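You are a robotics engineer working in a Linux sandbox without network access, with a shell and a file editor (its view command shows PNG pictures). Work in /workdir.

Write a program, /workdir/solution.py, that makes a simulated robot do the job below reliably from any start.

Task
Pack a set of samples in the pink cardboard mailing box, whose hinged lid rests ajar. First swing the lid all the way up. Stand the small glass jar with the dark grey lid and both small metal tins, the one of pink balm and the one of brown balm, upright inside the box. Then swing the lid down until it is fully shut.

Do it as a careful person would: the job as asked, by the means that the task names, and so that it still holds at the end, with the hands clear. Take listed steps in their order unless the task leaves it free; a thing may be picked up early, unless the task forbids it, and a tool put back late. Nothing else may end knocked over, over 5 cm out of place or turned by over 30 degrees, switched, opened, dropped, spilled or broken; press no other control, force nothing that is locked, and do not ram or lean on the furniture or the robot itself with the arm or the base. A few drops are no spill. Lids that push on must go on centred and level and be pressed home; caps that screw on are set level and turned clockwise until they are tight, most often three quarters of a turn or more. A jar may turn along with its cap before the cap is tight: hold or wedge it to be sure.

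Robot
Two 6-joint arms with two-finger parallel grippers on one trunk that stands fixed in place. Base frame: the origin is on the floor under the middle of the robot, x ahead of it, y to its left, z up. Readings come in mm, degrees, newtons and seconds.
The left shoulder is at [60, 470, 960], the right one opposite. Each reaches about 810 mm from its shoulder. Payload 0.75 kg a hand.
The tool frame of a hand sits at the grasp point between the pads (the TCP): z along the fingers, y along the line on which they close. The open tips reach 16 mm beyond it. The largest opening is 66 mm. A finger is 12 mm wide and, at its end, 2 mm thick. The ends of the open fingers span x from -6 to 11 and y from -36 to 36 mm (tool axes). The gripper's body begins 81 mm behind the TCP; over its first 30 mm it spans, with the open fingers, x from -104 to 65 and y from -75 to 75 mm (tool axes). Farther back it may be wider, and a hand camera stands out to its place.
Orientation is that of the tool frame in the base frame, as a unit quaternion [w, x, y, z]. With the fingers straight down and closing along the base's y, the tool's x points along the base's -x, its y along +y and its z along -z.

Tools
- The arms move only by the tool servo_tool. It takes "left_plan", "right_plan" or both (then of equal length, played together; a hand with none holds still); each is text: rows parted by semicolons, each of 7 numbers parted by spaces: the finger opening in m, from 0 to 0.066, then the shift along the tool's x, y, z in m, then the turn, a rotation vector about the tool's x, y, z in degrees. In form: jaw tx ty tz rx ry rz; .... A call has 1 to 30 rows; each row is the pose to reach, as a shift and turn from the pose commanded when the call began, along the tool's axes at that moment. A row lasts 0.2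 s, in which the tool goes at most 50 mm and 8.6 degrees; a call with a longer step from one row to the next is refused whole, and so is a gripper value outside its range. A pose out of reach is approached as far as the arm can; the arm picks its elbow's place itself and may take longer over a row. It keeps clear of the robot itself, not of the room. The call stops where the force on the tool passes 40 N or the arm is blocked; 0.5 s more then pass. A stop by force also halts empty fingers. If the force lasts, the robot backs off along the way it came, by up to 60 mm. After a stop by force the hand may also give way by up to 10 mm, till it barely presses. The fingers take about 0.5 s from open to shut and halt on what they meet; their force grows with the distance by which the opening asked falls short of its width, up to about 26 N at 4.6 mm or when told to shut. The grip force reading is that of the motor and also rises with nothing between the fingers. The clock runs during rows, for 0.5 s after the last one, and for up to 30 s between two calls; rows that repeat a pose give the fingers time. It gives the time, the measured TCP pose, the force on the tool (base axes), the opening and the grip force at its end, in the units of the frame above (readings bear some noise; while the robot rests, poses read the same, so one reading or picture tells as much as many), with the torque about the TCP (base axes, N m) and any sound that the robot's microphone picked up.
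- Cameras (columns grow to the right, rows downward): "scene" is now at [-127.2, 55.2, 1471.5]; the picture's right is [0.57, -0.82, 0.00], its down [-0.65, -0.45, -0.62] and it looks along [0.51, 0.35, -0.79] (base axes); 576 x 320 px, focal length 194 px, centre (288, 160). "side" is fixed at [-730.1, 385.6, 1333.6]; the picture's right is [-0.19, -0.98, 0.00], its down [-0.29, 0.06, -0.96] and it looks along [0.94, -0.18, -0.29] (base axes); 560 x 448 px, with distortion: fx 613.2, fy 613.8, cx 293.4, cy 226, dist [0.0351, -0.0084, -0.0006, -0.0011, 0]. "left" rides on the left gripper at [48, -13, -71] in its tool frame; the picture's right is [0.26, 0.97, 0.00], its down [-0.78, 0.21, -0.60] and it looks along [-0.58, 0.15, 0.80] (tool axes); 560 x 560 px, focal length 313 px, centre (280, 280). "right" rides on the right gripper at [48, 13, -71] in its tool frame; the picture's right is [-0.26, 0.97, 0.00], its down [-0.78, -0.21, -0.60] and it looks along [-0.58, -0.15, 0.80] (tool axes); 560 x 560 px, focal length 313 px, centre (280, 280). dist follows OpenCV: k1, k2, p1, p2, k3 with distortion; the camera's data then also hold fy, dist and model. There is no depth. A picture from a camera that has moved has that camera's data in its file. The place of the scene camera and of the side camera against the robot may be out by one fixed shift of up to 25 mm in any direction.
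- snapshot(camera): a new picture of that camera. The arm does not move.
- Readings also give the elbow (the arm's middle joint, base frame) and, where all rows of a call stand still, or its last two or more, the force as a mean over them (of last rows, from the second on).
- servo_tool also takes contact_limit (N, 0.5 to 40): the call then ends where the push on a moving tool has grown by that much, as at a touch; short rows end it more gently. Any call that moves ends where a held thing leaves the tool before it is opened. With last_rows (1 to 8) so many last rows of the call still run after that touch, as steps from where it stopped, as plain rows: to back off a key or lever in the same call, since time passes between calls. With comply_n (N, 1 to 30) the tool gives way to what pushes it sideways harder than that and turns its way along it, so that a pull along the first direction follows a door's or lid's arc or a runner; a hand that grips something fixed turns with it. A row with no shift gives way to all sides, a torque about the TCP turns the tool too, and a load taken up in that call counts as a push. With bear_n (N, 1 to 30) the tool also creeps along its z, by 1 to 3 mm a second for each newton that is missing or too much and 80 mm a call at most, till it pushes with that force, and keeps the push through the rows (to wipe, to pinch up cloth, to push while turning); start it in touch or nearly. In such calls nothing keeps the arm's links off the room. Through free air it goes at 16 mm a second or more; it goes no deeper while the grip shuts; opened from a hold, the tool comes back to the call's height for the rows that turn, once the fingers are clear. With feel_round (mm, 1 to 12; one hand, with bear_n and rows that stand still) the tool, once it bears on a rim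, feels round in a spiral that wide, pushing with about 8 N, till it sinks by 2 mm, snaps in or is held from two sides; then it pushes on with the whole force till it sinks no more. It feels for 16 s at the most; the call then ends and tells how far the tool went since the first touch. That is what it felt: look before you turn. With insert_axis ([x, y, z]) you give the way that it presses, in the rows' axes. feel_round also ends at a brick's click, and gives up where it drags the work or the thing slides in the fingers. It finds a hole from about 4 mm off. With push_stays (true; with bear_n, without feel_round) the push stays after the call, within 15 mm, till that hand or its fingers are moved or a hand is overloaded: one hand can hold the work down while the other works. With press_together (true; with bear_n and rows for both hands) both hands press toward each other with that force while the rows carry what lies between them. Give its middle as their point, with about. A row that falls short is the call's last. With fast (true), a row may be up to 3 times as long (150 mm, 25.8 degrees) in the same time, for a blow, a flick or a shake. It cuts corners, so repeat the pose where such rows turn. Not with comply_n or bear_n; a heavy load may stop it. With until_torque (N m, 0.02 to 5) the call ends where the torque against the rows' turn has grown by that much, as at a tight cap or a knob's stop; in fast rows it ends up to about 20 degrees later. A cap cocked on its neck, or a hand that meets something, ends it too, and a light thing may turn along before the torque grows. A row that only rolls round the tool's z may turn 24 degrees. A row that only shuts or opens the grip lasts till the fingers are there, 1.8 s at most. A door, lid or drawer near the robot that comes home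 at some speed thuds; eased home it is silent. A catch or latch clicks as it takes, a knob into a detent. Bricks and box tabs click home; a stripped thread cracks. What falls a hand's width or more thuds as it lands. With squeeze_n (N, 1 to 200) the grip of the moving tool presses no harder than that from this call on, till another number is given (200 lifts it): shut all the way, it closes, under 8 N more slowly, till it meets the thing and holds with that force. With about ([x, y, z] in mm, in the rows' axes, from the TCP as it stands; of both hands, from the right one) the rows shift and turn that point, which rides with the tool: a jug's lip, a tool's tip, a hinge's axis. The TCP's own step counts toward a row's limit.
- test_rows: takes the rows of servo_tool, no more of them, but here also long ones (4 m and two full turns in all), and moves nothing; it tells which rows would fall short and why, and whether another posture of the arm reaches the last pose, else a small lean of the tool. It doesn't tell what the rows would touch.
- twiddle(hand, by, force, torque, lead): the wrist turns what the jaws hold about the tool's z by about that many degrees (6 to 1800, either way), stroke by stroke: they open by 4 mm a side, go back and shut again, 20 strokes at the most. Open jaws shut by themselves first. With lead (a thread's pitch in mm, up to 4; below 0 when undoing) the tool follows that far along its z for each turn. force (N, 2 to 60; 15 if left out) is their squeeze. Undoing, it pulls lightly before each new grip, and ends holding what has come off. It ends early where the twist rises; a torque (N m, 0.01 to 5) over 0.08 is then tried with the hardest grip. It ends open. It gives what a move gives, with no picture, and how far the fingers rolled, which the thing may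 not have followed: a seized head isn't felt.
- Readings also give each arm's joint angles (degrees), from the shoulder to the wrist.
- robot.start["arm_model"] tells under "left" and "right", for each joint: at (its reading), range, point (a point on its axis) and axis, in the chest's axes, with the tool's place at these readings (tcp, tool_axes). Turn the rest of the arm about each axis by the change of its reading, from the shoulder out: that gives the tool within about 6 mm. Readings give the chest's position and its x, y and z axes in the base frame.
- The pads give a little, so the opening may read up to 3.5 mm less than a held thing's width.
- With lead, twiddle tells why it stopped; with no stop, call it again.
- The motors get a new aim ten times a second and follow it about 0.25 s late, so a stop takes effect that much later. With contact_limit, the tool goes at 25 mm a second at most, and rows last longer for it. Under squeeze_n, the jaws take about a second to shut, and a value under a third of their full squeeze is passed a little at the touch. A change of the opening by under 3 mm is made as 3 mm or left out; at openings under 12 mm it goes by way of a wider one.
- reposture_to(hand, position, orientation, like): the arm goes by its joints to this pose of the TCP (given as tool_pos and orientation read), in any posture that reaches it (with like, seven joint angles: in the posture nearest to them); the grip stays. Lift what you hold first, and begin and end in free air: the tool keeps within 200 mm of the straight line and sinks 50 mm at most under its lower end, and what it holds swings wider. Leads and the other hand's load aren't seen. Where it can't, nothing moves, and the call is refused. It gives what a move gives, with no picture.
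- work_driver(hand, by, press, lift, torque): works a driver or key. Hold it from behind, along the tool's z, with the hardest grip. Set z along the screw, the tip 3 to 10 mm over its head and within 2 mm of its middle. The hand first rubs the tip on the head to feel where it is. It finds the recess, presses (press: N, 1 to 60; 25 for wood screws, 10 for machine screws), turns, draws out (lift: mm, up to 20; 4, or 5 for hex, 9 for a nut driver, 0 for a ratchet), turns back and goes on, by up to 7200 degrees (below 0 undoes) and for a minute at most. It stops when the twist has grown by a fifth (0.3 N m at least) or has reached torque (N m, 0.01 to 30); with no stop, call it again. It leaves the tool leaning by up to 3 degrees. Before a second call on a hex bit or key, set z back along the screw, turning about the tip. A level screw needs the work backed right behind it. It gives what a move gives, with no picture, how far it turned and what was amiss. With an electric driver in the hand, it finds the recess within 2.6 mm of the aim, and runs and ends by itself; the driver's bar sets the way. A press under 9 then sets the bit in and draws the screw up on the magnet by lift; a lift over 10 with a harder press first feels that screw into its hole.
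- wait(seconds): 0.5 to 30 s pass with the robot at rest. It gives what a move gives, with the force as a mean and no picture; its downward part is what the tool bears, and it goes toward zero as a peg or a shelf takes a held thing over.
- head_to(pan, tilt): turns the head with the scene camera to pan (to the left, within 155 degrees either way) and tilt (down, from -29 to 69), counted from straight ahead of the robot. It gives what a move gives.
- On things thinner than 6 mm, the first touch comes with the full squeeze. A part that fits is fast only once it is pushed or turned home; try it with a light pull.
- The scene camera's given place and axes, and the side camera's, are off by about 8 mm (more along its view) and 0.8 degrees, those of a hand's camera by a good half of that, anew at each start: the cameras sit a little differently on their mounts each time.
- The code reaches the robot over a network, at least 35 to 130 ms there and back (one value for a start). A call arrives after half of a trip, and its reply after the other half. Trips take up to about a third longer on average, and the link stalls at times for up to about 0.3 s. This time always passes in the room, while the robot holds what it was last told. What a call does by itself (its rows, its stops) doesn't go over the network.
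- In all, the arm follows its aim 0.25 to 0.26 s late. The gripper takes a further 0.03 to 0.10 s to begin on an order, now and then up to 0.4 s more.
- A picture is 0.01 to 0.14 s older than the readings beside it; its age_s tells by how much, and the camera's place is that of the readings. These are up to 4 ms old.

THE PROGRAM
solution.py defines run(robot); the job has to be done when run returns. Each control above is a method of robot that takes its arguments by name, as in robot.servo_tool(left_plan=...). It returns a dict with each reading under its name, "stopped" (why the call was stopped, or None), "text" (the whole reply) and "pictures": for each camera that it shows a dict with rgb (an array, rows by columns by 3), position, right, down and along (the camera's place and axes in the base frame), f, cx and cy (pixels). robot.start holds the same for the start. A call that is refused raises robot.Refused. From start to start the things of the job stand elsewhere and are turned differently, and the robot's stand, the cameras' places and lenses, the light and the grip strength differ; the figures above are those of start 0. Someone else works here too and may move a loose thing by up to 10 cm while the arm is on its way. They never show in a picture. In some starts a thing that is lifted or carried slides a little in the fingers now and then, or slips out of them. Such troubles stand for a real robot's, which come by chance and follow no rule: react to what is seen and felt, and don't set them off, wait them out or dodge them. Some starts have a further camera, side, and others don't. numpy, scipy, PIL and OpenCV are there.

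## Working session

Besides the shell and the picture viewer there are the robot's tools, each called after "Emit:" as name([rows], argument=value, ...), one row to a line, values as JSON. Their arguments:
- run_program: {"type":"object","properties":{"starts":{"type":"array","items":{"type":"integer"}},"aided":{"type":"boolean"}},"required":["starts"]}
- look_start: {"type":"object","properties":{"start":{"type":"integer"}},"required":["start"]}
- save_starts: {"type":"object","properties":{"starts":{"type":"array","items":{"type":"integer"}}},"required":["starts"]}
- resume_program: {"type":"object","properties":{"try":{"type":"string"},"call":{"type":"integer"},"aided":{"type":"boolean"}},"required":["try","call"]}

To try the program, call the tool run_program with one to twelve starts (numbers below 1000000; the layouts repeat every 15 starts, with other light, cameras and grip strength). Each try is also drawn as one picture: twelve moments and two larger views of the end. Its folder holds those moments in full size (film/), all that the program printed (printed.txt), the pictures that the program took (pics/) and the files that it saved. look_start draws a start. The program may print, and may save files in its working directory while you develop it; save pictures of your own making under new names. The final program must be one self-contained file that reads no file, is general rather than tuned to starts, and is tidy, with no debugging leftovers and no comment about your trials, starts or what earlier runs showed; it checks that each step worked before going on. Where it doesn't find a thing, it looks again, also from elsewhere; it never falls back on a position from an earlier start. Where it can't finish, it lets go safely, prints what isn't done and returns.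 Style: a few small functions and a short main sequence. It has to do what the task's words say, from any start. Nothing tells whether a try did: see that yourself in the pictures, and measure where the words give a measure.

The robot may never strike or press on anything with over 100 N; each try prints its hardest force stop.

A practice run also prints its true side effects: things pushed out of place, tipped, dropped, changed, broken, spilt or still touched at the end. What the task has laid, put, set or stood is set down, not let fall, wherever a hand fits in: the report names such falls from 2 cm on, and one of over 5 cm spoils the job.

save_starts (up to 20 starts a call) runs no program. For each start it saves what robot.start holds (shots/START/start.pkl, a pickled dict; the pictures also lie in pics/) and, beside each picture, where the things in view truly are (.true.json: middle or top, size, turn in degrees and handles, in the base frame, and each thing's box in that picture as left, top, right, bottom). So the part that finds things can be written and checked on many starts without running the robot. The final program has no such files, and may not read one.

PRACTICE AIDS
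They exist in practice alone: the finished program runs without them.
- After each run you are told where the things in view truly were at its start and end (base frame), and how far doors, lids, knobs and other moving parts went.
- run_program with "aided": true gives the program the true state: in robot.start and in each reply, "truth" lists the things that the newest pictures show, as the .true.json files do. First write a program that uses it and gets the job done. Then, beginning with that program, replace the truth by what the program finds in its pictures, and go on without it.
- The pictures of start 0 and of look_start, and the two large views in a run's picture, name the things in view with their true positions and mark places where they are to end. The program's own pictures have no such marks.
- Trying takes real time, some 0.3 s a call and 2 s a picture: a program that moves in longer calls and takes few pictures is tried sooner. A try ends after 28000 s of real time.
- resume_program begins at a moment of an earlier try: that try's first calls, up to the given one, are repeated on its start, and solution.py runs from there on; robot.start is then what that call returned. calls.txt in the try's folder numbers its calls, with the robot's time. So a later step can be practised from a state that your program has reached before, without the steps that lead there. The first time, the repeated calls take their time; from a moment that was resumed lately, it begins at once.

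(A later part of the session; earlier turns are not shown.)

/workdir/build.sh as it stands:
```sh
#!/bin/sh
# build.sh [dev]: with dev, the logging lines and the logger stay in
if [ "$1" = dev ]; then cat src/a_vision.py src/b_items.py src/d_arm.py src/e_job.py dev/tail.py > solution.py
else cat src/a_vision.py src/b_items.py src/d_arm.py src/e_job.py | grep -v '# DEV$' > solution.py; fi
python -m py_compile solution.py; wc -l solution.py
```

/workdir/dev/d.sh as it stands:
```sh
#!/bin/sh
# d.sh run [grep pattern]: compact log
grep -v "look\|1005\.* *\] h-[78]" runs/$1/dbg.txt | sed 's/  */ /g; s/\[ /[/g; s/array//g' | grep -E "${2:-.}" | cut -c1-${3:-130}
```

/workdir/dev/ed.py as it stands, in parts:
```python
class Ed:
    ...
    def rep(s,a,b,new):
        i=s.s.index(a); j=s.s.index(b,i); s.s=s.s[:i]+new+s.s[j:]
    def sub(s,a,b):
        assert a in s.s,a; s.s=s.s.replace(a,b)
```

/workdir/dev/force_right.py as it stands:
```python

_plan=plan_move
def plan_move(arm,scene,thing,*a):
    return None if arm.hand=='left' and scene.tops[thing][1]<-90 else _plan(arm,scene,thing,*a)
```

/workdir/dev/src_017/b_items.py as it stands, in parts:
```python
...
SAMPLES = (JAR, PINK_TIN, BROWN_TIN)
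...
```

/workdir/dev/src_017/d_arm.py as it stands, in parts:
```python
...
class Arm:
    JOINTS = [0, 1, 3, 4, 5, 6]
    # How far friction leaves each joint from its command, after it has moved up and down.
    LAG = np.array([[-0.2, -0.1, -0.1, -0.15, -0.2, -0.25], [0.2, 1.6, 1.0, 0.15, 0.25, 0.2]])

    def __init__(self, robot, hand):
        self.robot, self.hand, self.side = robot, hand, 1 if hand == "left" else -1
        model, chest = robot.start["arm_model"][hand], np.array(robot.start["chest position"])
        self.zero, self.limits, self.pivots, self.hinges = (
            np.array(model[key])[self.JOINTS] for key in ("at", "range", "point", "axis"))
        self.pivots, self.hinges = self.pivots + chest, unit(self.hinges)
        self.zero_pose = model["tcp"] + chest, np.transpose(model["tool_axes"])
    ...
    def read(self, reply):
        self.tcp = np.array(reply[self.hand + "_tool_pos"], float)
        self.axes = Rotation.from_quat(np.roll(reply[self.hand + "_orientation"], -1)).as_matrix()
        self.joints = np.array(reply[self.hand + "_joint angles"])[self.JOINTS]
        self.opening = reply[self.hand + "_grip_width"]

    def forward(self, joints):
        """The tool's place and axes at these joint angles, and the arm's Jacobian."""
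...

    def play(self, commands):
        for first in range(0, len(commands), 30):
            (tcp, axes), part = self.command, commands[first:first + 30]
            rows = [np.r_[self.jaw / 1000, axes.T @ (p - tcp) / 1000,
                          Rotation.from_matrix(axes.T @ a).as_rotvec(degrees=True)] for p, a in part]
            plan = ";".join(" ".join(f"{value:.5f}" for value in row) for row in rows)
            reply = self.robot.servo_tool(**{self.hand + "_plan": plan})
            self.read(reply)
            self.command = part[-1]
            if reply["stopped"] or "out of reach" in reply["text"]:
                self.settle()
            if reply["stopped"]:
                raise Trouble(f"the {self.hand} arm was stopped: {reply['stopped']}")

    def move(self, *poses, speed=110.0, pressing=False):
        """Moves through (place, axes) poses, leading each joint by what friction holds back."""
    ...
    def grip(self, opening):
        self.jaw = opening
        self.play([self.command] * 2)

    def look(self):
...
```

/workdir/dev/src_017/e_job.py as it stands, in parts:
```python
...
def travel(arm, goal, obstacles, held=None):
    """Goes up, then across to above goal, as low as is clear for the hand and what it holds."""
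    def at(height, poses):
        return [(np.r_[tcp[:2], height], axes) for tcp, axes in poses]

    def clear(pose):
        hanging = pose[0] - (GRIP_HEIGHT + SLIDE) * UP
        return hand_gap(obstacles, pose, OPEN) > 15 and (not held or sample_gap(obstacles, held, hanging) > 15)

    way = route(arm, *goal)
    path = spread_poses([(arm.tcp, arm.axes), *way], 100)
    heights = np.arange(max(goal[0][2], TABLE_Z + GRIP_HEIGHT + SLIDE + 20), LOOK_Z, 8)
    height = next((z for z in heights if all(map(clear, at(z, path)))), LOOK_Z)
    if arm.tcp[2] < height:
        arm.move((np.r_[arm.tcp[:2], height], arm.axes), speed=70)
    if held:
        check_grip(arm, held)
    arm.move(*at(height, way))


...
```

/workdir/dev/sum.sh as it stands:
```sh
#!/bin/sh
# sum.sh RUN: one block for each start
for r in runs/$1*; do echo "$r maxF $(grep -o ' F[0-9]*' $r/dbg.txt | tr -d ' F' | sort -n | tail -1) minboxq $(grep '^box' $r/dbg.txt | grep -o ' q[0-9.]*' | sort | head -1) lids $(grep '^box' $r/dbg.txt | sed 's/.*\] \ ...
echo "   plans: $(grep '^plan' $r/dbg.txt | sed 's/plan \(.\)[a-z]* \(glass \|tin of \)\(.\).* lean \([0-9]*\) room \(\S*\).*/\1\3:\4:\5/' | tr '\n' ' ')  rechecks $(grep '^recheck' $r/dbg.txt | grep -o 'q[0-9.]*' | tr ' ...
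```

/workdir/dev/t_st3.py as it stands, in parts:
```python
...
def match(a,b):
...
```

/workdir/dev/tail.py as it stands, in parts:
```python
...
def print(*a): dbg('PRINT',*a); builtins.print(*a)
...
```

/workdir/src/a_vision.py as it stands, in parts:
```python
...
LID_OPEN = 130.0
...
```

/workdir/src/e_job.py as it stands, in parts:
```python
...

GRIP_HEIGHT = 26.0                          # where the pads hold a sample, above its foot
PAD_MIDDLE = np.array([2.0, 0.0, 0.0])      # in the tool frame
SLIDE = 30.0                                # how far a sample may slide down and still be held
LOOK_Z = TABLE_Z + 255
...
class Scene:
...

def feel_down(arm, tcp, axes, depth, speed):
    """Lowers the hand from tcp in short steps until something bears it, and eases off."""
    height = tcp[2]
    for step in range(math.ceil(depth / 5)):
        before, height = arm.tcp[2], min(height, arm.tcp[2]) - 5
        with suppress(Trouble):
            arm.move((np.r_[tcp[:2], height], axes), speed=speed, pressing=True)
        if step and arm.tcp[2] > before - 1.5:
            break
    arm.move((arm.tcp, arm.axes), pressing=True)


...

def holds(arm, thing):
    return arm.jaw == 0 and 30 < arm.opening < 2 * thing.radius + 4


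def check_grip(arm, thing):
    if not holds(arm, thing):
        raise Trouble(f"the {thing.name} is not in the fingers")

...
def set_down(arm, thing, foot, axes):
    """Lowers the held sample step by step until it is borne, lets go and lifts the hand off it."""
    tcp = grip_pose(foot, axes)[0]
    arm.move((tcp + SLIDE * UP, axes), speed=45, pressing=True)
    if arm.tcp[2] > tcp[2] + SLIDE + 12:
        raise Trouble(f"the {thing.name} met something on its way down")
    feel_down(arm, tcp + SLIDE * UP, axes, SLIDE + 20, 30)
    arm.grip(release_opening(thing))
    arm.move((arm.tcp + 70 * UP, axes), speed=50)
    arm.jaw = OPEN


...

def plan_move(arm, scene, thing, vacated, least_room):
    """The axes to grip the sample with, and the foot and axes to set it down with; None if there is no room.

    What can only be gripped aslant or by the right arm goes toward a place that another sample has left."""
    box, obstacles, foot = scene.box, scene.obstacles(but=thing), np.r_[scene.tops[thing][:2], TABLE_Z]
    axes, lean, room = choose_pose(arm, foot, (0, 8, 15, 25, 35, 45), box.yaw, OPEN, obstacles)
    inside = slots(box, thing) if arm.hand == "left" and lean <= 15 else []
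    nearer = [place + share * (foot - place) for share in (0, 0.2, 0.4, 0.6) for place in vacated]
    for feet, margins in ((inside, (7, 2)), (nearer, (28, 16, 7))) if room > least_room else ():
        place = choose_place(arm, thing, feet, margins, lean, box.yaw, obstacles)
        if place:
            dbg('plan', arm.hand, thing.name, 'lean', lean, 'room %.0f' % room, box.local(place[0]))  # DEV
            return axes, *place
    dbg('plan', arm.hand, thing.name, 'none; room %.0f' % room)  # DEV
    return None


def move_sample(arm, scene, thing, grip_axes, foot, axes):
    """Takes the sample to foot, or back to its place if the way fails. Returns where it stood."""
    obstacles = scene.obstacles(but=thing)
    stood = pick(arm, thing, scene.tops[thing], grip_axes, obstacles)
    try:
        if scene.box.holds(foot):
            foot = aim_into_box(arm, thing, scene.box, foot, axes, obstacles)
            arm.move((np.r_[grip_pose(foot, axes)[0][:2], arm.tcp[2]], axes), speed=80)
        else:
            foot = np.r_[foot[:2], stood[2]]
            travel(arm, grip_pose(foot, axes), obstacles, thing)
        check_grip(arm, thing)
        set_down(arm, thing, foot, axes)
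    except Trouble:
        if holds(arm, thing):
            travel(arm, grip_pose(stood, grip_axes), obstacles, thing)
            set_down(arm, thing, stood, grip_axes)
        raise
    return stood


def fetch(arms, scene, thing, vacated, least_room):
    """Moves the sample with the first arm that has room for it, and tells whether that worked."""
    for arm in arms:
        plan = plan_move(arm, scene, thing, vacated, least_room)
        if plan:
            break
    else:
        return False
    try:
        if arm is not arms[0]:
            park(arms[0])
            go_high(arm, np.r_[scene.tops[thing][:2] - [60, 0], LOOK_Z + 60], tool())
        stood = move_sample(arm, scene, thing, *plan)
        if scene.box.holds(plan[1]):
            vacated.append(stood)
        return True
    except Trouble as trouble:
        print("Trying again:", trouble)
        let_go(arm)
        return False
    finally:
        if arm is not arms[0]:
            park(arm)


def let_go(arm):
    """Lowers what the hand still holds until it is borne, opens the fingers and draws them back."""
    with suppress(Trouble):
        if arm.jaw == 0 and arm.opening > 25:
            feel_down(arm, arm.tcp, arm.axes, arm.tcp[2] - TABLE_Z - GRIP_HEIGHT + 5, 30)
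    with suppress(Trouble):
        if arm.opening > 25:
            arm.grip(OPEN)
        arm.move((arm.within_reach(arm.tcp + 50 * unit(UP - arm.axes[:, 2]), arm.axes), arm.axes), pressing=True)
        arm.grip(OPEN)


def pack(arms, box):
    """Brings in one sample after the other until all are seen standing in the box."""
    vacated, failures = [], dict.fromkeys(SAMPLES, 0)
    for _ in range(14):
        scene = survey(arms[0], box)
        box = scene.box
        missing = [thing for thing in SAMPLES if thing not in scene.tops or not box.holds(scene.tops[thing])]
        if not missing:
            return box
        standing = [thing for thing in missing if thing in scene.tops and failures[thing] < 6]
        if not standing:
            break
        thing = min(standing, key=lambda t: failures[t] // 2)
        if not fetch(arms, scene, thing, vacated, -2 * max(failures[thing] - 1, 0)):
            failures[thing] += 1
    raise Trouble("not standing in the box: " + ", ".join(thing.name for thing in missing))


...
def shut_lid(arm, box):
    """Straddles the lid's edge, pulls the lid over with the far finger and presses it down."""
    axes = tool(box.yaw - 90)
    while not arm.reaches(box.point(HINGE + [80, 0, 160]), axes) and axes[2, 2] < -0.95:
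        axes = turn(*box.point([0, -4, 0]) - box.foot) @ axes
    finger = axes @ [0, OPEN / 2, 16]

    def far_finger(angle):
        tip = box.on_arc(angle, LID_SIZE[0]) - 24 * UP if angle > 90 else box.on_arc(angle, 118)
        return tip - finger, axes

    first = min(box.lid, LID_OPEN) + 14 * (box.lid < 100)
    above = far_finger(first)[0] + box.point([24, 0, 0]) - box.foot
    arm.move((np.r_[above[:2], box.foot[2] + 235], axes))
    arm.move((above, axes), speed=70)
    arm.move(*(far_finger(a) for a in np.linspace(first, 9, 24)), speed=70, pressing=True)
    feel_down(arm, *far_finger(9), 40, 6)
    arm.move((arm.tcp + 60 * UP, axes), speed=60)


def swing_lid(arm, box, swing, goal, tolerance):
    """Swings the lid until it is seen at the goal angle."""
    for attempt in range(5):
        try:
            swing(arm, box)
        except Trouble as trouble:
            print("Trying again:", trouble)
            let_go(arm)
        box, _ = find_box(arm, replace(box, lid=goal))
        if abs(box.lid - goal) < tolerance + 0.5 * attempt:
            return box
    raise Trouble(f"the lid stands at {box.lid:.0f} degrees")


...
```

```bash
cd /workdir
cat dev/t_feel.py; python dev/t_feel.py 018 | cut -c1-150 | head -60
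```

```text
import re,glob,sys,numpy as np
for r in sorted(sum((glob.glob(f'runs/{p}*/dbg.txt') for p in sys.argv[1:]),[])):
    M=[]
    for l in open(r):
        m=re.match(r'\s+#(\d+) (\w) to \[(.*?)\] h(\S+) err \[(.*?)\] \S+ w (\S+)',l)
        if m: M.append((np.array(m[3].split(),float),np.array(m[5].split(),float),float(m[6])))
    out=[];i=0
    while i<len(M)-1:
        j=i
        while j+1<len(M) and np.abs(M[j+1][0]-M[j][0]+[0,0,5]).max()<.25: j+=1
        if j>i:
            z=[M[k][0][2]+M[k][1][2] for k in range(i,j+1)]
            out.append(('L' if M[i][2]>60 else '')+' '.join('%.1f'%d for d in -np.diff(z))+' >%.0f'%z[-1])
        i=j+1
    print(r[5:-8],' | '.join(out))
018_start211 4.8 5.5 >802 | 5.3 >791 | 2.5 0.5 >786 | 6.5 >796 | 5.4 >786
018_start213 4.8 5.6 >791 | 1.5 3.6 2.7 -0.2 >773 | 5.6 5.1 5.1 3.0 1.2 >785 | 5.0 4.3 6.0 4.6 4.7 5.9 1.0 >778 | 5.7 3.9 5.0 6.3 4.9 4.1 0.6 >779 | L
018_start215 5.2 5.1 5.1 4.5 4.7 4.1 0.3 >779 | 4.1 5.8 5.6 5.5 >788 | 2.7 0.6 >780 | 5.9 >797 | 5.3 6.4 >781 | 0.7 >777 | L5.2 5.1 5.4 1.5 0.6 >829
018_start216 5.6 >801 | 4.6 4.6 5.9 1.9 1.5 3.7 1.1 >773 | 3.7 4.2 6.6 4.9 5.5 5.0 2.0 -0.0 >777 | 4.8 5.5 5.4 >793 | 0.3 >779 | 7.4 4.1 5.6 2.9 6.7 5
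018_start218 5.7 5.5 4.5 4.7 5.4 4.6 0.9 >779 | 6.3 6.2 >800 | 5.7 3.5 6.6 1.9 1.0 >778 | 5.8 5.9 >796 | 5.1 4.0 2.5 1.0 >778 | 0.7 >779 | L5.7 2.1 5.
018_start221 5.6 5.7 5.3 4.0 0.3 >779 | 5.7 >786 | 0.9 >782 | 4.5 6.1 2.9 7.1 5.1 1.9 1.8 0.2 >779 | L6.3 5.1 4.6 4.2 0.3 >829
018_start222 5.7 5.0 5.1 4.8 5.5 >782 | 0.9 >779 | L-0.4 10.4 -0.8 >835 | L0.8 >827
018_start223 5.0 5.2 5.1 3.7 0.7 >781 | 6.7 >796 | 6.1 >786 | -0.1 >782 | 4.9 5.2 4.2 6.0 4.2 5.0 -0.0 >780 | L5.2 5.0 4.1 3.0 0.8 >828
018_start228 4.8 4.4 5.3 4.6 6.4 >782 | 0.9 >777 | 3.9 5.6 4.8 3.0 1.4 >785 | 5.1 5.3 >796 | 5.9 >785 | 0.6 >778
018_start232 4.3 0.5 >776 | 8.2 >800 | 6.0 3.4 5.2 2.0 -0.0 >779 | 4.8 5.7 5.4 5.1 5.8 >785 | 1.6 0.6 >779 | 5.9 5.5 5.1 5.6 >788 | 0.8 >780 | 5.6 >80
```

```bash
cd /workdir && cat dev/ed.py && python - <<'E'
import sys; sys.path.insert(0,'dev')
from ed import Ed
with Ed('src/d_arm.py') as e:
    e.sub('''    JOINTS = [0, 1, 3, 4, 5, 6]
''','''    JOINTS = [0, 1, 3, 4, 5, 6]
    SQUEEZE = 8.0
''')
    e.sub('def play(self, commands):','def play(self, commands, **options):')
    e.sub('self.robot.servo_tool(**{self.hand + "_plan": plan})','self.robot.servo_tool(**{self.hand + "_plan": plan}, **options)')
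    e.sub('''        self.jaw = opening
        self.play([self.command] * 2)
''','''        self.jaw = opening
        self.play([self.command] * 2, **({} if opening else {"squeeze_n": self.SQUEEZE}))
''')
with Ed('src/e_job.py') as e:
    e.sub('GRIP_HEIGHT = 26.0','GRIP_HEIGHT = 22.0')
    e.sub('SLIDE = 30.0','SLIDE = 34.0')
    e.sub('''    height = tcp[2]
    for step in range(math.ceil(depth / 5)):
        before, height = arm.tcp[2], min(height, arm.tcp[2]) - 5
        with suppress(Trouble):
            arm.move((np.r_[tcp[:2], height], axes), speed=speed, pressing=True)
        if step and arm.tcp[2] > before - 1.5:
            break
''','''    height, sunk = tcp[2], []
    for _ in range(math.ceil(depth / 5)):
        before, height = arm.tcp[2], min(height, arm.tcp[2]) - 5
        with suppress(Trouble):
            arm.move((np.r_[tcp[:2], height], axes), speed=speed, pressing=True)
        sunk.append(before - arm.tcp[2])
        if len(sunk) > 1 and (sunk[-1] < 1.5 or sum(sunk[-2:]) < 5.5):
            break
''')
    e.sub('''def holds(arm, thing):
    return arm.jaw == 0 and 30 < arm.opening < 2 * thing.radius + 4


def check_grip(arm, thing):
    if not holds(arm, thing):
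''','''def holds(arm):
    return arm.jaw == 0 and arm.opening > 34


def check_grip(arm, thing):
    if not holds(arm) or arm.opening > 2 * thing.radius + 4:
''')
    e.sub('if holds(arm, thing):','if holds(arm):')
    e.sub('if arm.jaw == 0 and arm.opening > 25:','if holds(arm):')
    e.sub('def plan_move(arm, scene, thing, vacated, least_room):','def plan_move(arm, scene, thing, packed, least_room):')
    e.sub('for place in vacated]','for place in packed.values()]')
    e.sub('def fetch(arms, scene, thing, vacated, least_room):','def fetch(arms, scene, thing, packed, least_room):')
    e.sub('plan = plan_move(arm, scene, thing, vacated, least_room)','plan = plan_move(arm, scene, thing, packed, least_room)')
    e.sub('            vacated.append(stood)','            packed[thing] = stood')
    e.sub('''    """Brings in one sample after the other until all are seen standing in the box."""
    vacated, failures = [], dict.fromkeys(SAMPLES, 0)
''','''    """Brings in one sample after the other until all were set down in the box and are seen standing there."""
    packed = {}             # where each sample that was set down in the box had stood
    failures = dict.fromkeys(SAMPLES, 0)
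''')
    e.sub('''        missing = [thing for thing in SAMPLES if thing not in scene.tops or not box.holds(scene.tops[thing])]
''','''        inside = [thing for thing, top in scene.tops.items() if box.holds(top)]
        missing = [thing for thing in SAMPLES if thing not in packed or thing not in inside]
''')
    e.sub('''        if not fetch(arms, scene, thing, vacated, -2''','''        packed.pop(thing, None)
        if not fetch(arms, scene, thing, packed, -2''')
    e.sub('"not standing in the box: "','"not set upright in the box: "')
E
grep -n vacated src/*.py dev/t_smoke.py dev/force_right.py; cat dev/t_smoke.py | head -50; ./build.sh dev && python dev/t_smoke.py | tail -5
```

```text
class Ed:
    def __init__(s,p): s.p=p; s.s=open(p).read()
    def __enter__(s): return s
    def __exit__(s,*a):
        if a[0] is None: open(s.p,'w').write(s.s)
    def rep(s,a,b,new):
        i=s.s.index(a); j=s.s.index(b,i); s.s=s.s[:i]+new+s.s[j:]
    def sub(s,a,b):
        assert a in s.s,a; s.s=s.s.replace(a,b)
import pickle,runpy
g=runpy.run_path('solution.py')
class R: start={}; Refused=Exception
s=g['Spy'](R)
for q in pickle.load(open('runs/008_start7/log.pkl','rb')): s.note(q)
print(len(g['LINES']), g['LINES'][-3:])
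1059 solution.py
34 ['      TRUE tin1 [400. 264. 774.] 54.0 0', '      TRUE sample jar [400. 380. 777.] -75.0 0', '      TRUE pink mailer [402. 329. 780.] -90.0 0']
```

Emit:
run_program(starts=[211,228,3], aided=true)

```text
start 211: the program ran to its end; ended at 290 s after 204 calls; force stops 0; side effects: none; picture: runs/024_start211/film.png
truly, at the start (base frame, mm): pink mailer lid middle [453.0, 330.0, 847.0], turned to 29.3 degrees (shut 0.0, open 130.0); sample jar middle [410.0, 110.0, 774.0], turned -90.0 degrees; pink mailer inside top [450.0, 330.0, 753.0], turned -90.0 degrees; balm tin middle [411.0, 35.0, 771.0], turned 174.0 degrees; balm tin middle [489.0, 123.0, 771.0], turned -85.0 degrees; glass cleaner spray trigger middle [480.0, -253.0, 975.0], turned to -0.0 degrees (shut 0.0, open 20.0); glass cleaner spray middle [480.0, -290.0, 885.0], turned -90.0 degrees; card reader middle [530.0, -460.0, 761.0], turned -78.0 degrees; pink mailer middle [450.0, 330.0, 780.0], turned -90.0 degrees; lid middle [410.0, 110.0, 795.0], turned -90.0 degrees; airbrush compressor vent valve middle [693.0, -150.0, 939.0], turned to 0.0 degrees (shut 0.0, open 90.0)
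truly, at the end (base frame, mm): pink mailer lid middle [443.0, 327.0, 812.0], turned to -0.0 degrees (shut 0.0, open 130.0); sample jar middle [448.0, 383.0, 777.0], turned -42.0 degrees; balm tin middle [452.0, 325.0, 774.0], turned 138.0 degrees; balm tin middle [450.0, 266.0, 774.0], turned -51.0 degrees; lid middle [448.0, 383.0, 798.0], turned -42.0 degrees; pink mailer middle [449.0, 327.0, 780.0], turned -90.0 degrees; eye shadow palette lid middle [606.0, 546.0, 805.0], turned to 105.0 degrees (shut 0.0, open 125.0); eye shadow palette middle [550.0, 540.0, 756.0], turned -84.0 degrees; glass cleaner spray trigger middle [480.0, -253.0, 975.0], turned to -0.0 degrees (shut 0.0, open 20.0); lip gloss middle [530.0, 690.0, 802.0], turned -90.0 degrees; lip gloss middle [500.0, 730.0, 802.0], turned -90.0 degrees; glass cleaner spray middle [480.0, -290.0, 885.0], turned -90.0 degrees; lip gloss middle [530.0, 770.0, 802.0], turned -90.0 degrees; bulb mirror middle [790.0, 470.0, 985.0], turned -90.0 degrees; bulb mirror power switch middle [716.0, 619.0, 800.0], slid to 0.0 (shut 0.0, open 18.0); card reader middle [530.0, -460.0, 761.0], turned -78.0 degrees
truly, parts that move: pink mailer lid turns from 0 (shut) to 130 (open) degrees: 29.3 at the start, -0 to 130 on the way, -0 at the end; glass cleaner spray trigger turns from 0 (shut) to 20 (open) degrees: -0 at the start, -0 to -0 on the way, -0 at the end; airbrush compressor vent valve turns from 0 (shut) to 90 (open) degrees: 0 at the start, 0 to 0 on the way, 0 at the end; eye shadow palette lid turns from 0 (shut) to 125 (open) degrees: 105 at the start, 105 to 105 on the way, 105 at the end; bulb mirror power switch slides from 0 (shut) to 18 (open) mm: 0 at the start, 0 to 0 on the way, 0 at the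 end; airbrush air slider slides from 0 (shut) to 18 (open) mm: 0 at the start, 0 to 0 on the way, 0 at the end; airbrush compressor power switch slides from 0 (shut) to 18 (open) mm: 0 at the start, 0 to 0 on the way, 0 at the end
Trying again: the tin of brown balm is not where it was
Done: the samples stand in the box and its lid is shut.

start 228: the program ran to its end; ended at 421 s after 305 calls; force stops 1, the hardest at 44 N; side effects: none; picture: runs/024_start228/film.png
truly, at the start (base frame, mm): pink mailer lid middle [353.0, 330.0, 847.0], turned to 29.3 degrees (shut 0.0, open 130.0); sample jar middle [310.0, 110.0, 774.0], turned -90.0 degrees; pink mailer inside top [350.0, 330.0, 753.0], turned -90.0 degrees; balm tin middle [303.0, -160.0, 771.0], turned -17.0 degrees; balm tin middle [310.0, 182.0, 771.0], turned 83.0 degrees; glass cleaner spray trigger middle [380.0, -253.0, 975.0], turned to -0.0 degrees (shut 0.0, open 20.0); glass cleaner spray middle [380.0, -290.0, 885.0], turned -90.0 degrees; card reader middle [430.0, -460.0, 761.0], turned -78.0 degrees; airbrush compressor vent valve middle [593.0, -150.0, 939.0], turned to 0.0 degrees (shut 0.0, open 90.0); card reader charger middle [680.0, -450.0, 768.0], turned -90.0 degrees; airbrush compressor power switch middle [546.0, -111.0, 898.0], slid to 0.0 (shut 0.0, open 18.0); eye shadow palette lid middle [506.0, 546.0, 805.0], turned to 105.0 degrees (shut 0.0, open 125.0); pink mailer middle [350.0, 330.0, 780.0], turned -90.0 degrees; airbrush compressor middle [620.0, -150.0, 840.0], turned -90.0 degrees; lip gloss middle [430.0, 690.0, 802.0], turned -90.0 degrees; eye shadow palette middle [450.0, 540.0, 756.0], turned -84.0 degrees
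truly, at the end (base frame, mm): pink mailer lid middle [338.0, 323.0, 812.0], turned to -0.0 degrees (shut 0.0, open 130.0); sample jar middle [343.0, 381.0, 777.0], turned -85.0 degrees; balm tin middle [348.0, 322.0, 774.0], turned 85.0 degrees; balm tin middle [351.0, 264.0, 774.0], turned 82.0 degrees; lid middle [343.0, 381.0, 798.0], turned -85.0 degrees; glass cleaner spray trigger middle [380.0, -253.0, 975.0], turned to -0.0 degrees (shut 0.0, open 20.0); pink mailer middle [344.0, 323.0, 780.0], turned -89.0 degrees; eye shadow palette lid middle [506.0, 546.0, 805.0], turned to 105.0 degrees (shut 0.0, open 125.0); eye shadow palette middle [450.0, 540.0, 756.0], turned -84.0 degrees; glass cleaner spray middle [380.0, -290.0, 885.0], turned -90.0 degrees; lip gloss middle [430.0, 690.0, 802.0], turned -90.0 degrees; lip gloss middle [400.0, 730.0, 802.0], turned -90.0 degrees; card reader middle [430.0, -460.0, 761.0], turned -78.0 degrees; bulb mirror middle [690.0, 470.0, 985.0], turned -90.0 degrees; lip gloss middle [430.0, 770.0, 802.0], turned -90.0 degrees; microfibre cloth middle [535.0, 167.0, 753.0], its own corners [[462.0, 246.0, 754.0], [458.0, 99.0, 753.0], [605.0, 91.0, 755.0], [609.0, 238.0, 754.0]], 100% lying open
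truly, parts that move: pink mailer lid turns from 0 (shut) to 130 (open) degrees: 29.3 at the start, -0 to 130 on the way, -0 at the end; glass cleaner spray trigger turns from 0 (shut) to 20 (open) degrees: -0 at the start, -0 to -0 on the way, -0 at the end; airbrush compressor vent valve turns from 0 (shut) to 90 (open) degrees: 0 at the start, 0 to 0 on the way, 0 at the end; airbrush compressor power switch slides from 0 (shut) to 18 (open) mm: 0 at the start, 0 to 0 on the way, 0 at the end; eye shadow palette lid turns from 0 (shut) to 125 (open) degrees: 105 at the start, 105 to 105 on the way, 105 at the end; bulb mirror power switch slides from 0 (shut) to 18 (open) mm: 0 at the start, 0 to 0 on the way, 0 at the end; airbrush air slider slides from 0 (shut) to 18 (open) mm: 0 at the start, 0 to 0 on the way, 0 at the end; mirror table blushers drawer slides from 0 (shut) to 330 (open) mm: 0 at the start, 0 to 0 on the way, 0 at the end
Trying again: the left arm was stopped: stopped in row 7 (left hand): the held thing left the tool; the commanded pose is now the measured one
Trying again: the left arm was stopped: stopped in row 10 (left hand): the held thing left the tool; the commanded pose is now the measured one
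Done: the samples stand in the box and its lid is shut.

start 3: the program ran to its end; ended at 301 s after 223 calls; force stops 1, the hardest at 46 N; side effects: none; picture: runs/024_start3/film.png
truly, at the start (base frame, mm): pink mailer lid middle [353.0, 330.0, 847.0], turned to 29.3 degrees (shut 0.0, open 130.0); sample jar middle [310.0, 110.0, 774.0], turned -90.0 degrees; pink mailer inside top [350.0, 330.0, 753.0], turned -90.0 degrees; balm tin middle [303.0, -160.0, 771.0], turned -17.0 degrees; balm tin middle [310.0, 182.0, 771.0], turned 83.0 degrees; glass cleaner spray trigger middle [380.0, -253.0, 975.0], turned to -0.0 degrees (shut 0.0, open 20.0); glass cleaner spray middle [380.0, -290.0, 885.0], turned -90.0 degrees; card reader middle [430.0, -460.0, 761.0], turned -78.0 degrees; eye shadow palette lid middle [506.0, 546.0, 805.0], turned to 105.0 degrees (shut 0.0, open 125.0); pink mailer middle [350.0, 330.0, 780.0], turned -90.0 degrees; eye shadow palette middle [450.0, 540.0, 756.0], turned -84.0 degrees; airbrush compressor vent valve middle [593.0, -150.0, 939.0], turned to 0.0 degrees (shut 0.0, open 90.0); card reader charger middle [680.0, -450.0, 768.0], turned -90.0 degrees; lip gloss middle [430.0, 690.0, 802.0], turned -90.0 degrees; lip gloss middle [400.0, 730.0, 802.0], turned -90.0 degrees; airbrush compressor power switch middle [546.0, -111.0, 898.0], slid to 0.0 (shut 0.0, open 18.0)
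truly, at the end (base frame, mm): pink mailer lid middle [334.0, 327.0, 812.0], turned to -0.0 degrees (shut 0.0, open 130.0); sample jar middle [341.0, 387.0, 777.0], turned -91.0 degrees; pink mailer inside top [340.0, 327.0, 753.0], turned -90.0 degrees; balm tin middle [346.0, 325.0, 774.0], turned 81.0 degrees; balm tin middle [347.0, 267.0, 774.0], turned 81.0 degrees; lid middle [341.0, 387.0, 798.0], turned -91.0 degrees; glass cleaner spray trigger middle [380.0, -253.0, 975.0], turned to -0.0 degrees (shut 0.0, open 20.0); pink mailer middle [340.0, 327.0, 780.0], turned -90.0 degrees; eye shadow palette lid middle [506.0, 546.0, 805.0], turned to 105.0 degrees (shut 0.0, open 125.0); eye shadow palette middle [450.0, 540.0, 756.0], turned -84.0 degrees; glass cleaner spray middle [380.0, -290.0, 885.0], turned -90.0 degrees; lip gloss middle [430.0, 690.0, 802.0], turned -90.0 degrees; lip gloss middle [400.0, 730.0, 802.0], turned -90.0 degrees; card reader middle [430.0, -460.0, 761.0], turned -78.0 degrees; bulb mirror middle [690.0, 470.0, 985.0], turned -90.0 degrees; lip gloss middle [430.0, 770.0, 802.0], turned -90.0 degrees
truly, parts that move: pink mailer lid turns from 0 (shut) to 130 (open) degrees: 29.3 at the start, -0 to 130 on the way, -0 at the end; glass cleaner spray trigger turns from 0 (shut) to 20 (open) degrees: -0 at the start, -0 to -0 on the way, -0 at the end; eye shadow palette lid turns from 0 (shut) to 125 (open) degrees: 105 at the start, 105 to 105 on the way, 105 at the end; airbrush compressor vent valve turns from 0 (shut) to 90 (open) degrees: 0 at the start, 0 to 0 on the way, 0 at the end; airbrush compressor power switch slides from 0 (shut) to 18 (open) mm: 0 at the start, 0 to 0 on the way, 0 at the end; bulb mirror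 power switch slides from 0 (shut) to 18 (open) mm: 0 at the start, 0 to 0 on the way, 0 at the end; airbrush air slider slides from 0 (shut) to 18 (open) mm: 0 at the start, 0 to 0 on the way, 0 at the end; mirror table blushers drawer slides from 0 (shut) to 330 (open) mm: 0 at the start, 0 to 0 on the way, 0 at the end
Done: the samples stand in the box and its lid is shut.
```

```bash
cd /workdir
dev/sum.sh 024; for r in 024_start228 024_start3; do echo == $r; dev/d.sh $r '.' 125 | grep -B7 -A5 '!!.*\(force\|left the\)' | grep -v '^pick\|^box\|^packed\|PRINT' ; done
```

```text
runs/024_start211 maxF 31 minboxq  q0.97 lids 29.8 131.0 131.1 131.0 131.3 131.0 130.9 0.4 
   plans: lj:0:20 lp:8:27 lb:8:23 lb:0:22   rechecks q0.84 q0.98 q0.92 q0.98  1 none
runs/024_start228 maxF 37 minboxq  q0.93 lids 29.2 130.8 131.6 131.0 130.3 129.8 130.2 130.4 130.6 -1.8 -1.4 
   plans: lj:0:30 lj:0:34 lp:45:31 lp:0:26 lb:0:20 lb:0:28   rechecks q0.83 q1.00 q0.98 q1.00  0 none
   !! call 48 servo_tool stopped in row 7 (left hand): the held thing left the tool; the commanded pose is now the measured one []
   !! call 96 servo_tool stopped in row 4 (left hand): the force on the tool passed its limit at 44 N (the readings are from after the stop)
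   !! call 228 servo_tool stopped in row 10 (left hand): the held thing left the tool; the commanded pose is now the measured one []
runs/024_start3 maxF 34 minboxq  q0.95 lids 29.6 130.8 131.1 131.2 131.2 131.2 130.8 0.0 
   plans: lj:0:33 lp:35:47 lp:0:28 lb:0:22   rechecks q0.82 q0.96 q1.00 q0.96  0 none
   !! call 61 servo_tool stopped in row 4 (left hand): the force on the tool passed its limit at 46 N (the readings are from after the stop)
   !! call 217 servo_tool None ['heard: thud']
== 024_start228
 #42 l to [320.7 114.5 836.6] h-86 err [-0.5 -1.9 -2.1] 0.3 w 65.5 F7 lid 130.0
 #44 l to [315.1 112.7 794. ] h-86 err [-0.6 1.2 0.2] 0.3 w 65.5 F8 lid 130.0
 TRUE slotted board holder [650. 10. 761.] -90.0 0
 #46 l to [313.1 112.4 770.9] h-86 err [-0.1 0.1 -0.8] 0.2 w 65.5 F6 lid 130.0
 TRUE sample jar [308. 108. 774.] -86.0 0
 !! call 48 servo_tool stopped in row 7 (left hand): the held thing left the tool; the commanded pose is now the measured one
 #49 l to [311.2 113.9 877. ] h-86 err [1.7 -3.3 -22.3] 0.3 w 9.4 F5 lid 130.0
 #50 l to [312.9 110.6 904.7] h-86 err [1.6 -1.7 1.9] 0.2 w 0.0 F9 lid 130.0
 #52 l to [315.1 108.6 960. ] h-86 err [1.1 -1.7 3.3] 0.3 w 65.8 F9 lid 130.0
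--
 TRUE sample jar [349. 388. 786.] -86.0 2
 #92 l to [350. 388.2 781.7] h-86 err [-0.7 0.6 -0.4] 0.4 w 51.3 F6 lid 130.0
 TRUE sample jar [349. 387. 780.] -86.0 2
 #93 l to [350. 388.2 776.3] h-86 err [-1. 0. -1.2] 0.2 w 51.3 F7 lid 130.0
 TRUE sample jar [349. 388. 777.] -86.0 0
 #94 l to [350. 388.2 770.1] h-86 err [-1.2 0. 0.5] 0.6 w 51.5 F20 lid 130.0
 #95 l to [350. 388.2 765.1] h-86 err [0.3 -0.3 4. ] 0.4 w 51.5 F28 lid 130.0
 !! call 96 servo_tool stopped in row 4 (left hand): the force on the tool passed its limit at 44 N (the readings are from af
 #97 l to [350. 388.2 760.1] h-86 err [0.2 -0.4 9.1] 0.5 w 51.3 F7 lid 130.0
 #98 l to [350.2 387.8 769.2] h-86 err [0. 0. 0.] 0.0 w 51.3 F8 lid 130.0
 TRUE sample jar [345. 387. 777.] -85.0 0
 TRUE pink mailer [345. 329. 780.] -90.0 0
 #100 l to [350.3 387.8 839.2] h-86 err [0.2 0.3 -0.4] 0.2 w 64.4 F11 lid 130.0
--
 #222 l to [322.8 185.2 833.8] h-85 err [1.3 0.8 1.8] 0.4 w 65.5 F7 lid 130.0
 #224 l to [315.6 183.4 794.1] h-85 err [-1.3 -0.6 -1.9] 0.3 w 65.5 F5 lid 130.0
 #226 l to [312.5 183.4 771.1] h-85 err [-0.5 0.2 1.3] 0.3 w 65.5 F6 lid 130.0
 TRUE tin1 [305. 176. 771.] 83.0 0
 !! call 228 servo_tool stopped in row 10 (left hand): the held thing left the tool; the commanded pose is now the measured o
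 #229 l to [311.3 184.1 877. ] h-85 err [-1.7 -0.6 -1.5] 0.6 w 10.1 F4 lid 130.0
 #230 l to [309.9 183.4 925.5] h-85 err [-0.7 1.5 -0.8] 0.3 w 0.0 F10 lid 130.0
== 024_start3
 #56 l to [351.6 388.5 786.4] h-86 err [-0. -0.3 0. ] 0.4 w 51.1 F6 lid 130.0
 TRUE sample jar [351. 389. 784.] -90.0 2
 #57 l to [351.6 388.5 781.4] h-86 err [0.4 -0.3 -0.3] 0.4 w 51.1 F7 lid 130.0
 TRUE sample jar [351. 390. 778.] -89.0 2
 #58 l to [351.6 388.5 776.1] h-86 err [-0.1 -0.1 -1.2] 0.4 w 51.1 F7 lid 130.0
 #59 l to [351.6 388.5 769.9] h-86 err [0.5 -0.2 1.6] 0.3 w 51.1 F15 lid 130.0
 #60 l to [351.6 388.5 764.9] h-86 err [0.5 -0. 4.1] 0.3 w 51.1 F26 lid 130.0
 !! call 61 servo_tool stopped in row 4 (left hand): the force on the tool passed its limit at 46 N (the readings are from af
 #62 l to [351.6 388.5 759.9] h-86 err [0.7 -0.3 9.3] 0.2 w 51.1 F8 lid 130.0
 #63 l to [352.3 388.2 769.2] h-86 err [0. 0. 0.1] 0.2 w 51.1 F9 lid 130.0
 TRUE sample jar [348. 389. 777.] -91.0 0
 TRUE pink mailer [347. 329. 780.] -90.0 0
 #65 l to [352.3 388.2 839.4] h-86 err [1.8 -1. -1.2] 0.2 w 64.0 F11 lid 130.0
```

```bash
cd /workdir && cat > dev/t_feel2.py <<'E'
import re,glob,sys,numpy as np
# for every feel_down: sunk/force per step
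free=[]
for r in sorted(sum((glob.glob(f'runs/{p}*/dbg.txt') for p in sys.argv[1:]),[])):
    M=[]
    for l in open(r):
        m=re.match(r'\s+#(\d+) (\w) to \[(.*?)\] h(\S+) err \[(.*?)\] \S+ w (\S+) F(-?\d+)',l)
        if m: M.append((np.array(m[3].split(),float),np.array(m[5].split(),float),float(m[6]),int(m[7])))
    out=[];i=0
    while i<len(M)-1:
        j=i
        while j+1<len(M) and np.abs(M[j+1][0][:2]-M[j][0][:2]).max()<.15 and 4.7<M[j][0][2]-M[j+1][0][2]<10: j+=1
        if j>i+1:
            z=[M[k][0][2]+M[k][1][2] for k in range(i,j+1)]
            out.append(('L' if M[i][2]>60 else '')+'%d '%M[i][3]+' '.join('%.0f/%d'%(d,M[k][3]) for d,k in zip(-np.diff(z),range(i+1,j+1))))
        i=j+1
    print(r[5:-8]); [print('    ',o) for o in out]
E
python dev/t_feel2.py 024 017_start12 018_start21 | cut -c1-110
```

```text
017_start122
     6 6/4 5/6 0/16
     5 6/8 6/4 5/11 4/12 0/16
     5 6/11 5/6 5/13 5/6 1/11
     L8 4/8 5/7 3/10 0/22
017_start124
     7 5/7 5/6 5/6 6/6 1/20
     5 5/13 6/8 6/6 5/11 1/23
     8 5/7 6/4 4/7 5/6 4/7 2/19
     L8 6/5 3/11 6/6 0/25
017_start127
     6 6/7 5/14 6/6 5/7 1/20
     6 4/15 5/13 4/10 6/11 5/6 2/17 0/18
     7 5/13 6/7 5/15 4/5 3/11 1/18
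     7 5/6 5/7 5/6 3/7 0/17
     L8 4/6 5/8 5/7 3/14 1/28
017_start129
     6 5/5 4/6 6/5 5/6 4/6 4/13 0/17
     5 7/8 6/5 4/6 3/10 6/7 1/11
     7 4/7 6/7 4/7 5/6 5/9 0/15
     6 7/16 5/12 5/7 5/5 2/11 1/19
     L7 5/7 5/8 4/8 5/8 1/17
018_start211
     8 5/14 6/7 5/8 5/6 2/10 2/18 0/24
     8 6/8 5/13 6/7 5/15 5/11 0/19
018_start213
     6 5/7 5/7 6/7 6/8 5/10 2/17 4/23 3/31 -0/9
     5 6/4 5/7 5/5 3/17 1/11
     7 5/6 4/8 6/7 5/6 5/6 6/5 1/18
     7 6/5 4/7 5/6 6/5 5/6 4/10 1/18
     L8 5/8 4/8 6/5 1/24
018_start215
     8 5/6 5/7 5/12 4/10 5/7 4/15 0/27
     6 4/7 6/7 6/7 6/6 5/8 3/18 1/18
     8 5/14 6/7 5/6 5/6 6/7 3/15 1/18
     L8 5/8 5/7 5/8 2/19 1/31
018_start216
     6 6/6 5/6 5/8 5/7 6/6 2/15 2/22 4/21 1/34
     5 4/6 4/6 7/13 5/8 6/9 5/11 2/15 -0/18
     6 5/7 6/5 5/6 5/5 6/12 2/20 0/23
     6 7/4 4/5 6/4 3/6 7/6 5/6 1/13
     L8 6/7 4/7 6/9 1/21
018_start218
     7 6/7 6/6 4/5 5/6 5/6 5/7 1/19
     7 6/5 6/10 3/10 6/5 4/11 7/6 2/13 1/12
     6 6/7 6/4 5/5 5/6 4/6 2/12 1/20
     6 6/6 7/6 7/5 6/7 3/12 1/24
     L6 6/4 2/10 6/12 0/21
024_start211
     8 6/8 6/7 6/7 6/7 4/8 2/14 5/14 3/18 0/31
     7 7/4 5/6 5/7 5/4 6/4 3/11 3/11 5/10 3/15 0/24
     7 7/7 8/6 8/6 7/16 4/9 5/10 5/10 1/18
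     L9 7/4 4/7 7/3 2/13 1/21
024_start228
     5 6/7 6/7 6/7 5/6 6/7 4/20 2/28 -0/7
     8 6/15 5/14 4/4 6/5 3/9 1/16
     7 6/12 6/5 5/6 5/6 5/6 5/5 3/12 3/16 0/33
     7 4/12 7/6 6/6 6/5 6/5 5/9 4/10 1/21
     L8 5/7 4/6 5/10 1/24
     L4 5/7 6/7 3/21 1/37
024_start3
     6 7/5 6/7 6/6 5/6 5/7 6/7 3/15 2/26 -0/8
     5 6/9 6/7 6/14 4/9 1/14
     6 7/6 5/7 7/6 7/6 4/9 4/16 2/21 0/34
     6 6/6 4/7 5/7 5/6 4/13 6/7 2/12 6/9 2/13 0/25
     L8 5/7 4/7 5/10 1/27
```

```bash
cd /workdir && python - <<'E'
import sys; sys.path.insert(0,'dev')
from ed import Ed
with Ed('src/d_arm.py') as e:
    e.sub('''        self.opening = reply[self.hand + "_grip_width"]
''','''        self.opening = reply[self.hand + "_grip_width"]
        self.force = np.linalg.norm(reply[self.hand + "_contact_force"])
''')
with Ed('src/e_job.py') as e:
    e.rep('def feel_down(','    arm.move((arm.tcp, arm.axes), pressing=True)','''def feel_down(arm, tcp, axes, depth, speed=30.0, push=18.0):
    """Lowers the hand from tcp in short steps until it halts or is slowed by this push (N), and eases off."""
    height = tcp[2]
    for step in range(math.ceil(depth / 5)):
        before, height = arm.tcp[2], min(height, arm.tcp[2]) - 5
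        with suppress(Trouble):
            arm.move((np.r_[tcp[:2], height], axes), speed=speed, pressing=True)
        if step and before - arm.tcp[2] < (4.6 if arm.force > push else 1.5):
            break
''')
    e.sub('SLIDE + 20, 30)','SLIDE + 20)')
    e.sub('GRIP_HEIGHT + 5, 30)','GRIP_HEIGHT + 5)')
    e.sub('feel_down(arm, *far_finger(9), 40, 6)','feel_down(arm, *far_finger(9), 40, speed=6, push=28)')
    e.sub('if abs(box.lid - goal) <','if abs(np.clip(box.lid, 0, LID_OPEN) - goal) <')
E
./build.sh dev && python dev/t_smoke.py | cut -c1-60
```

```text
1059 solution.py
34 ['      TRUE tin1 [400. 264. 774.] 54.0 0', '      TRUE s
```

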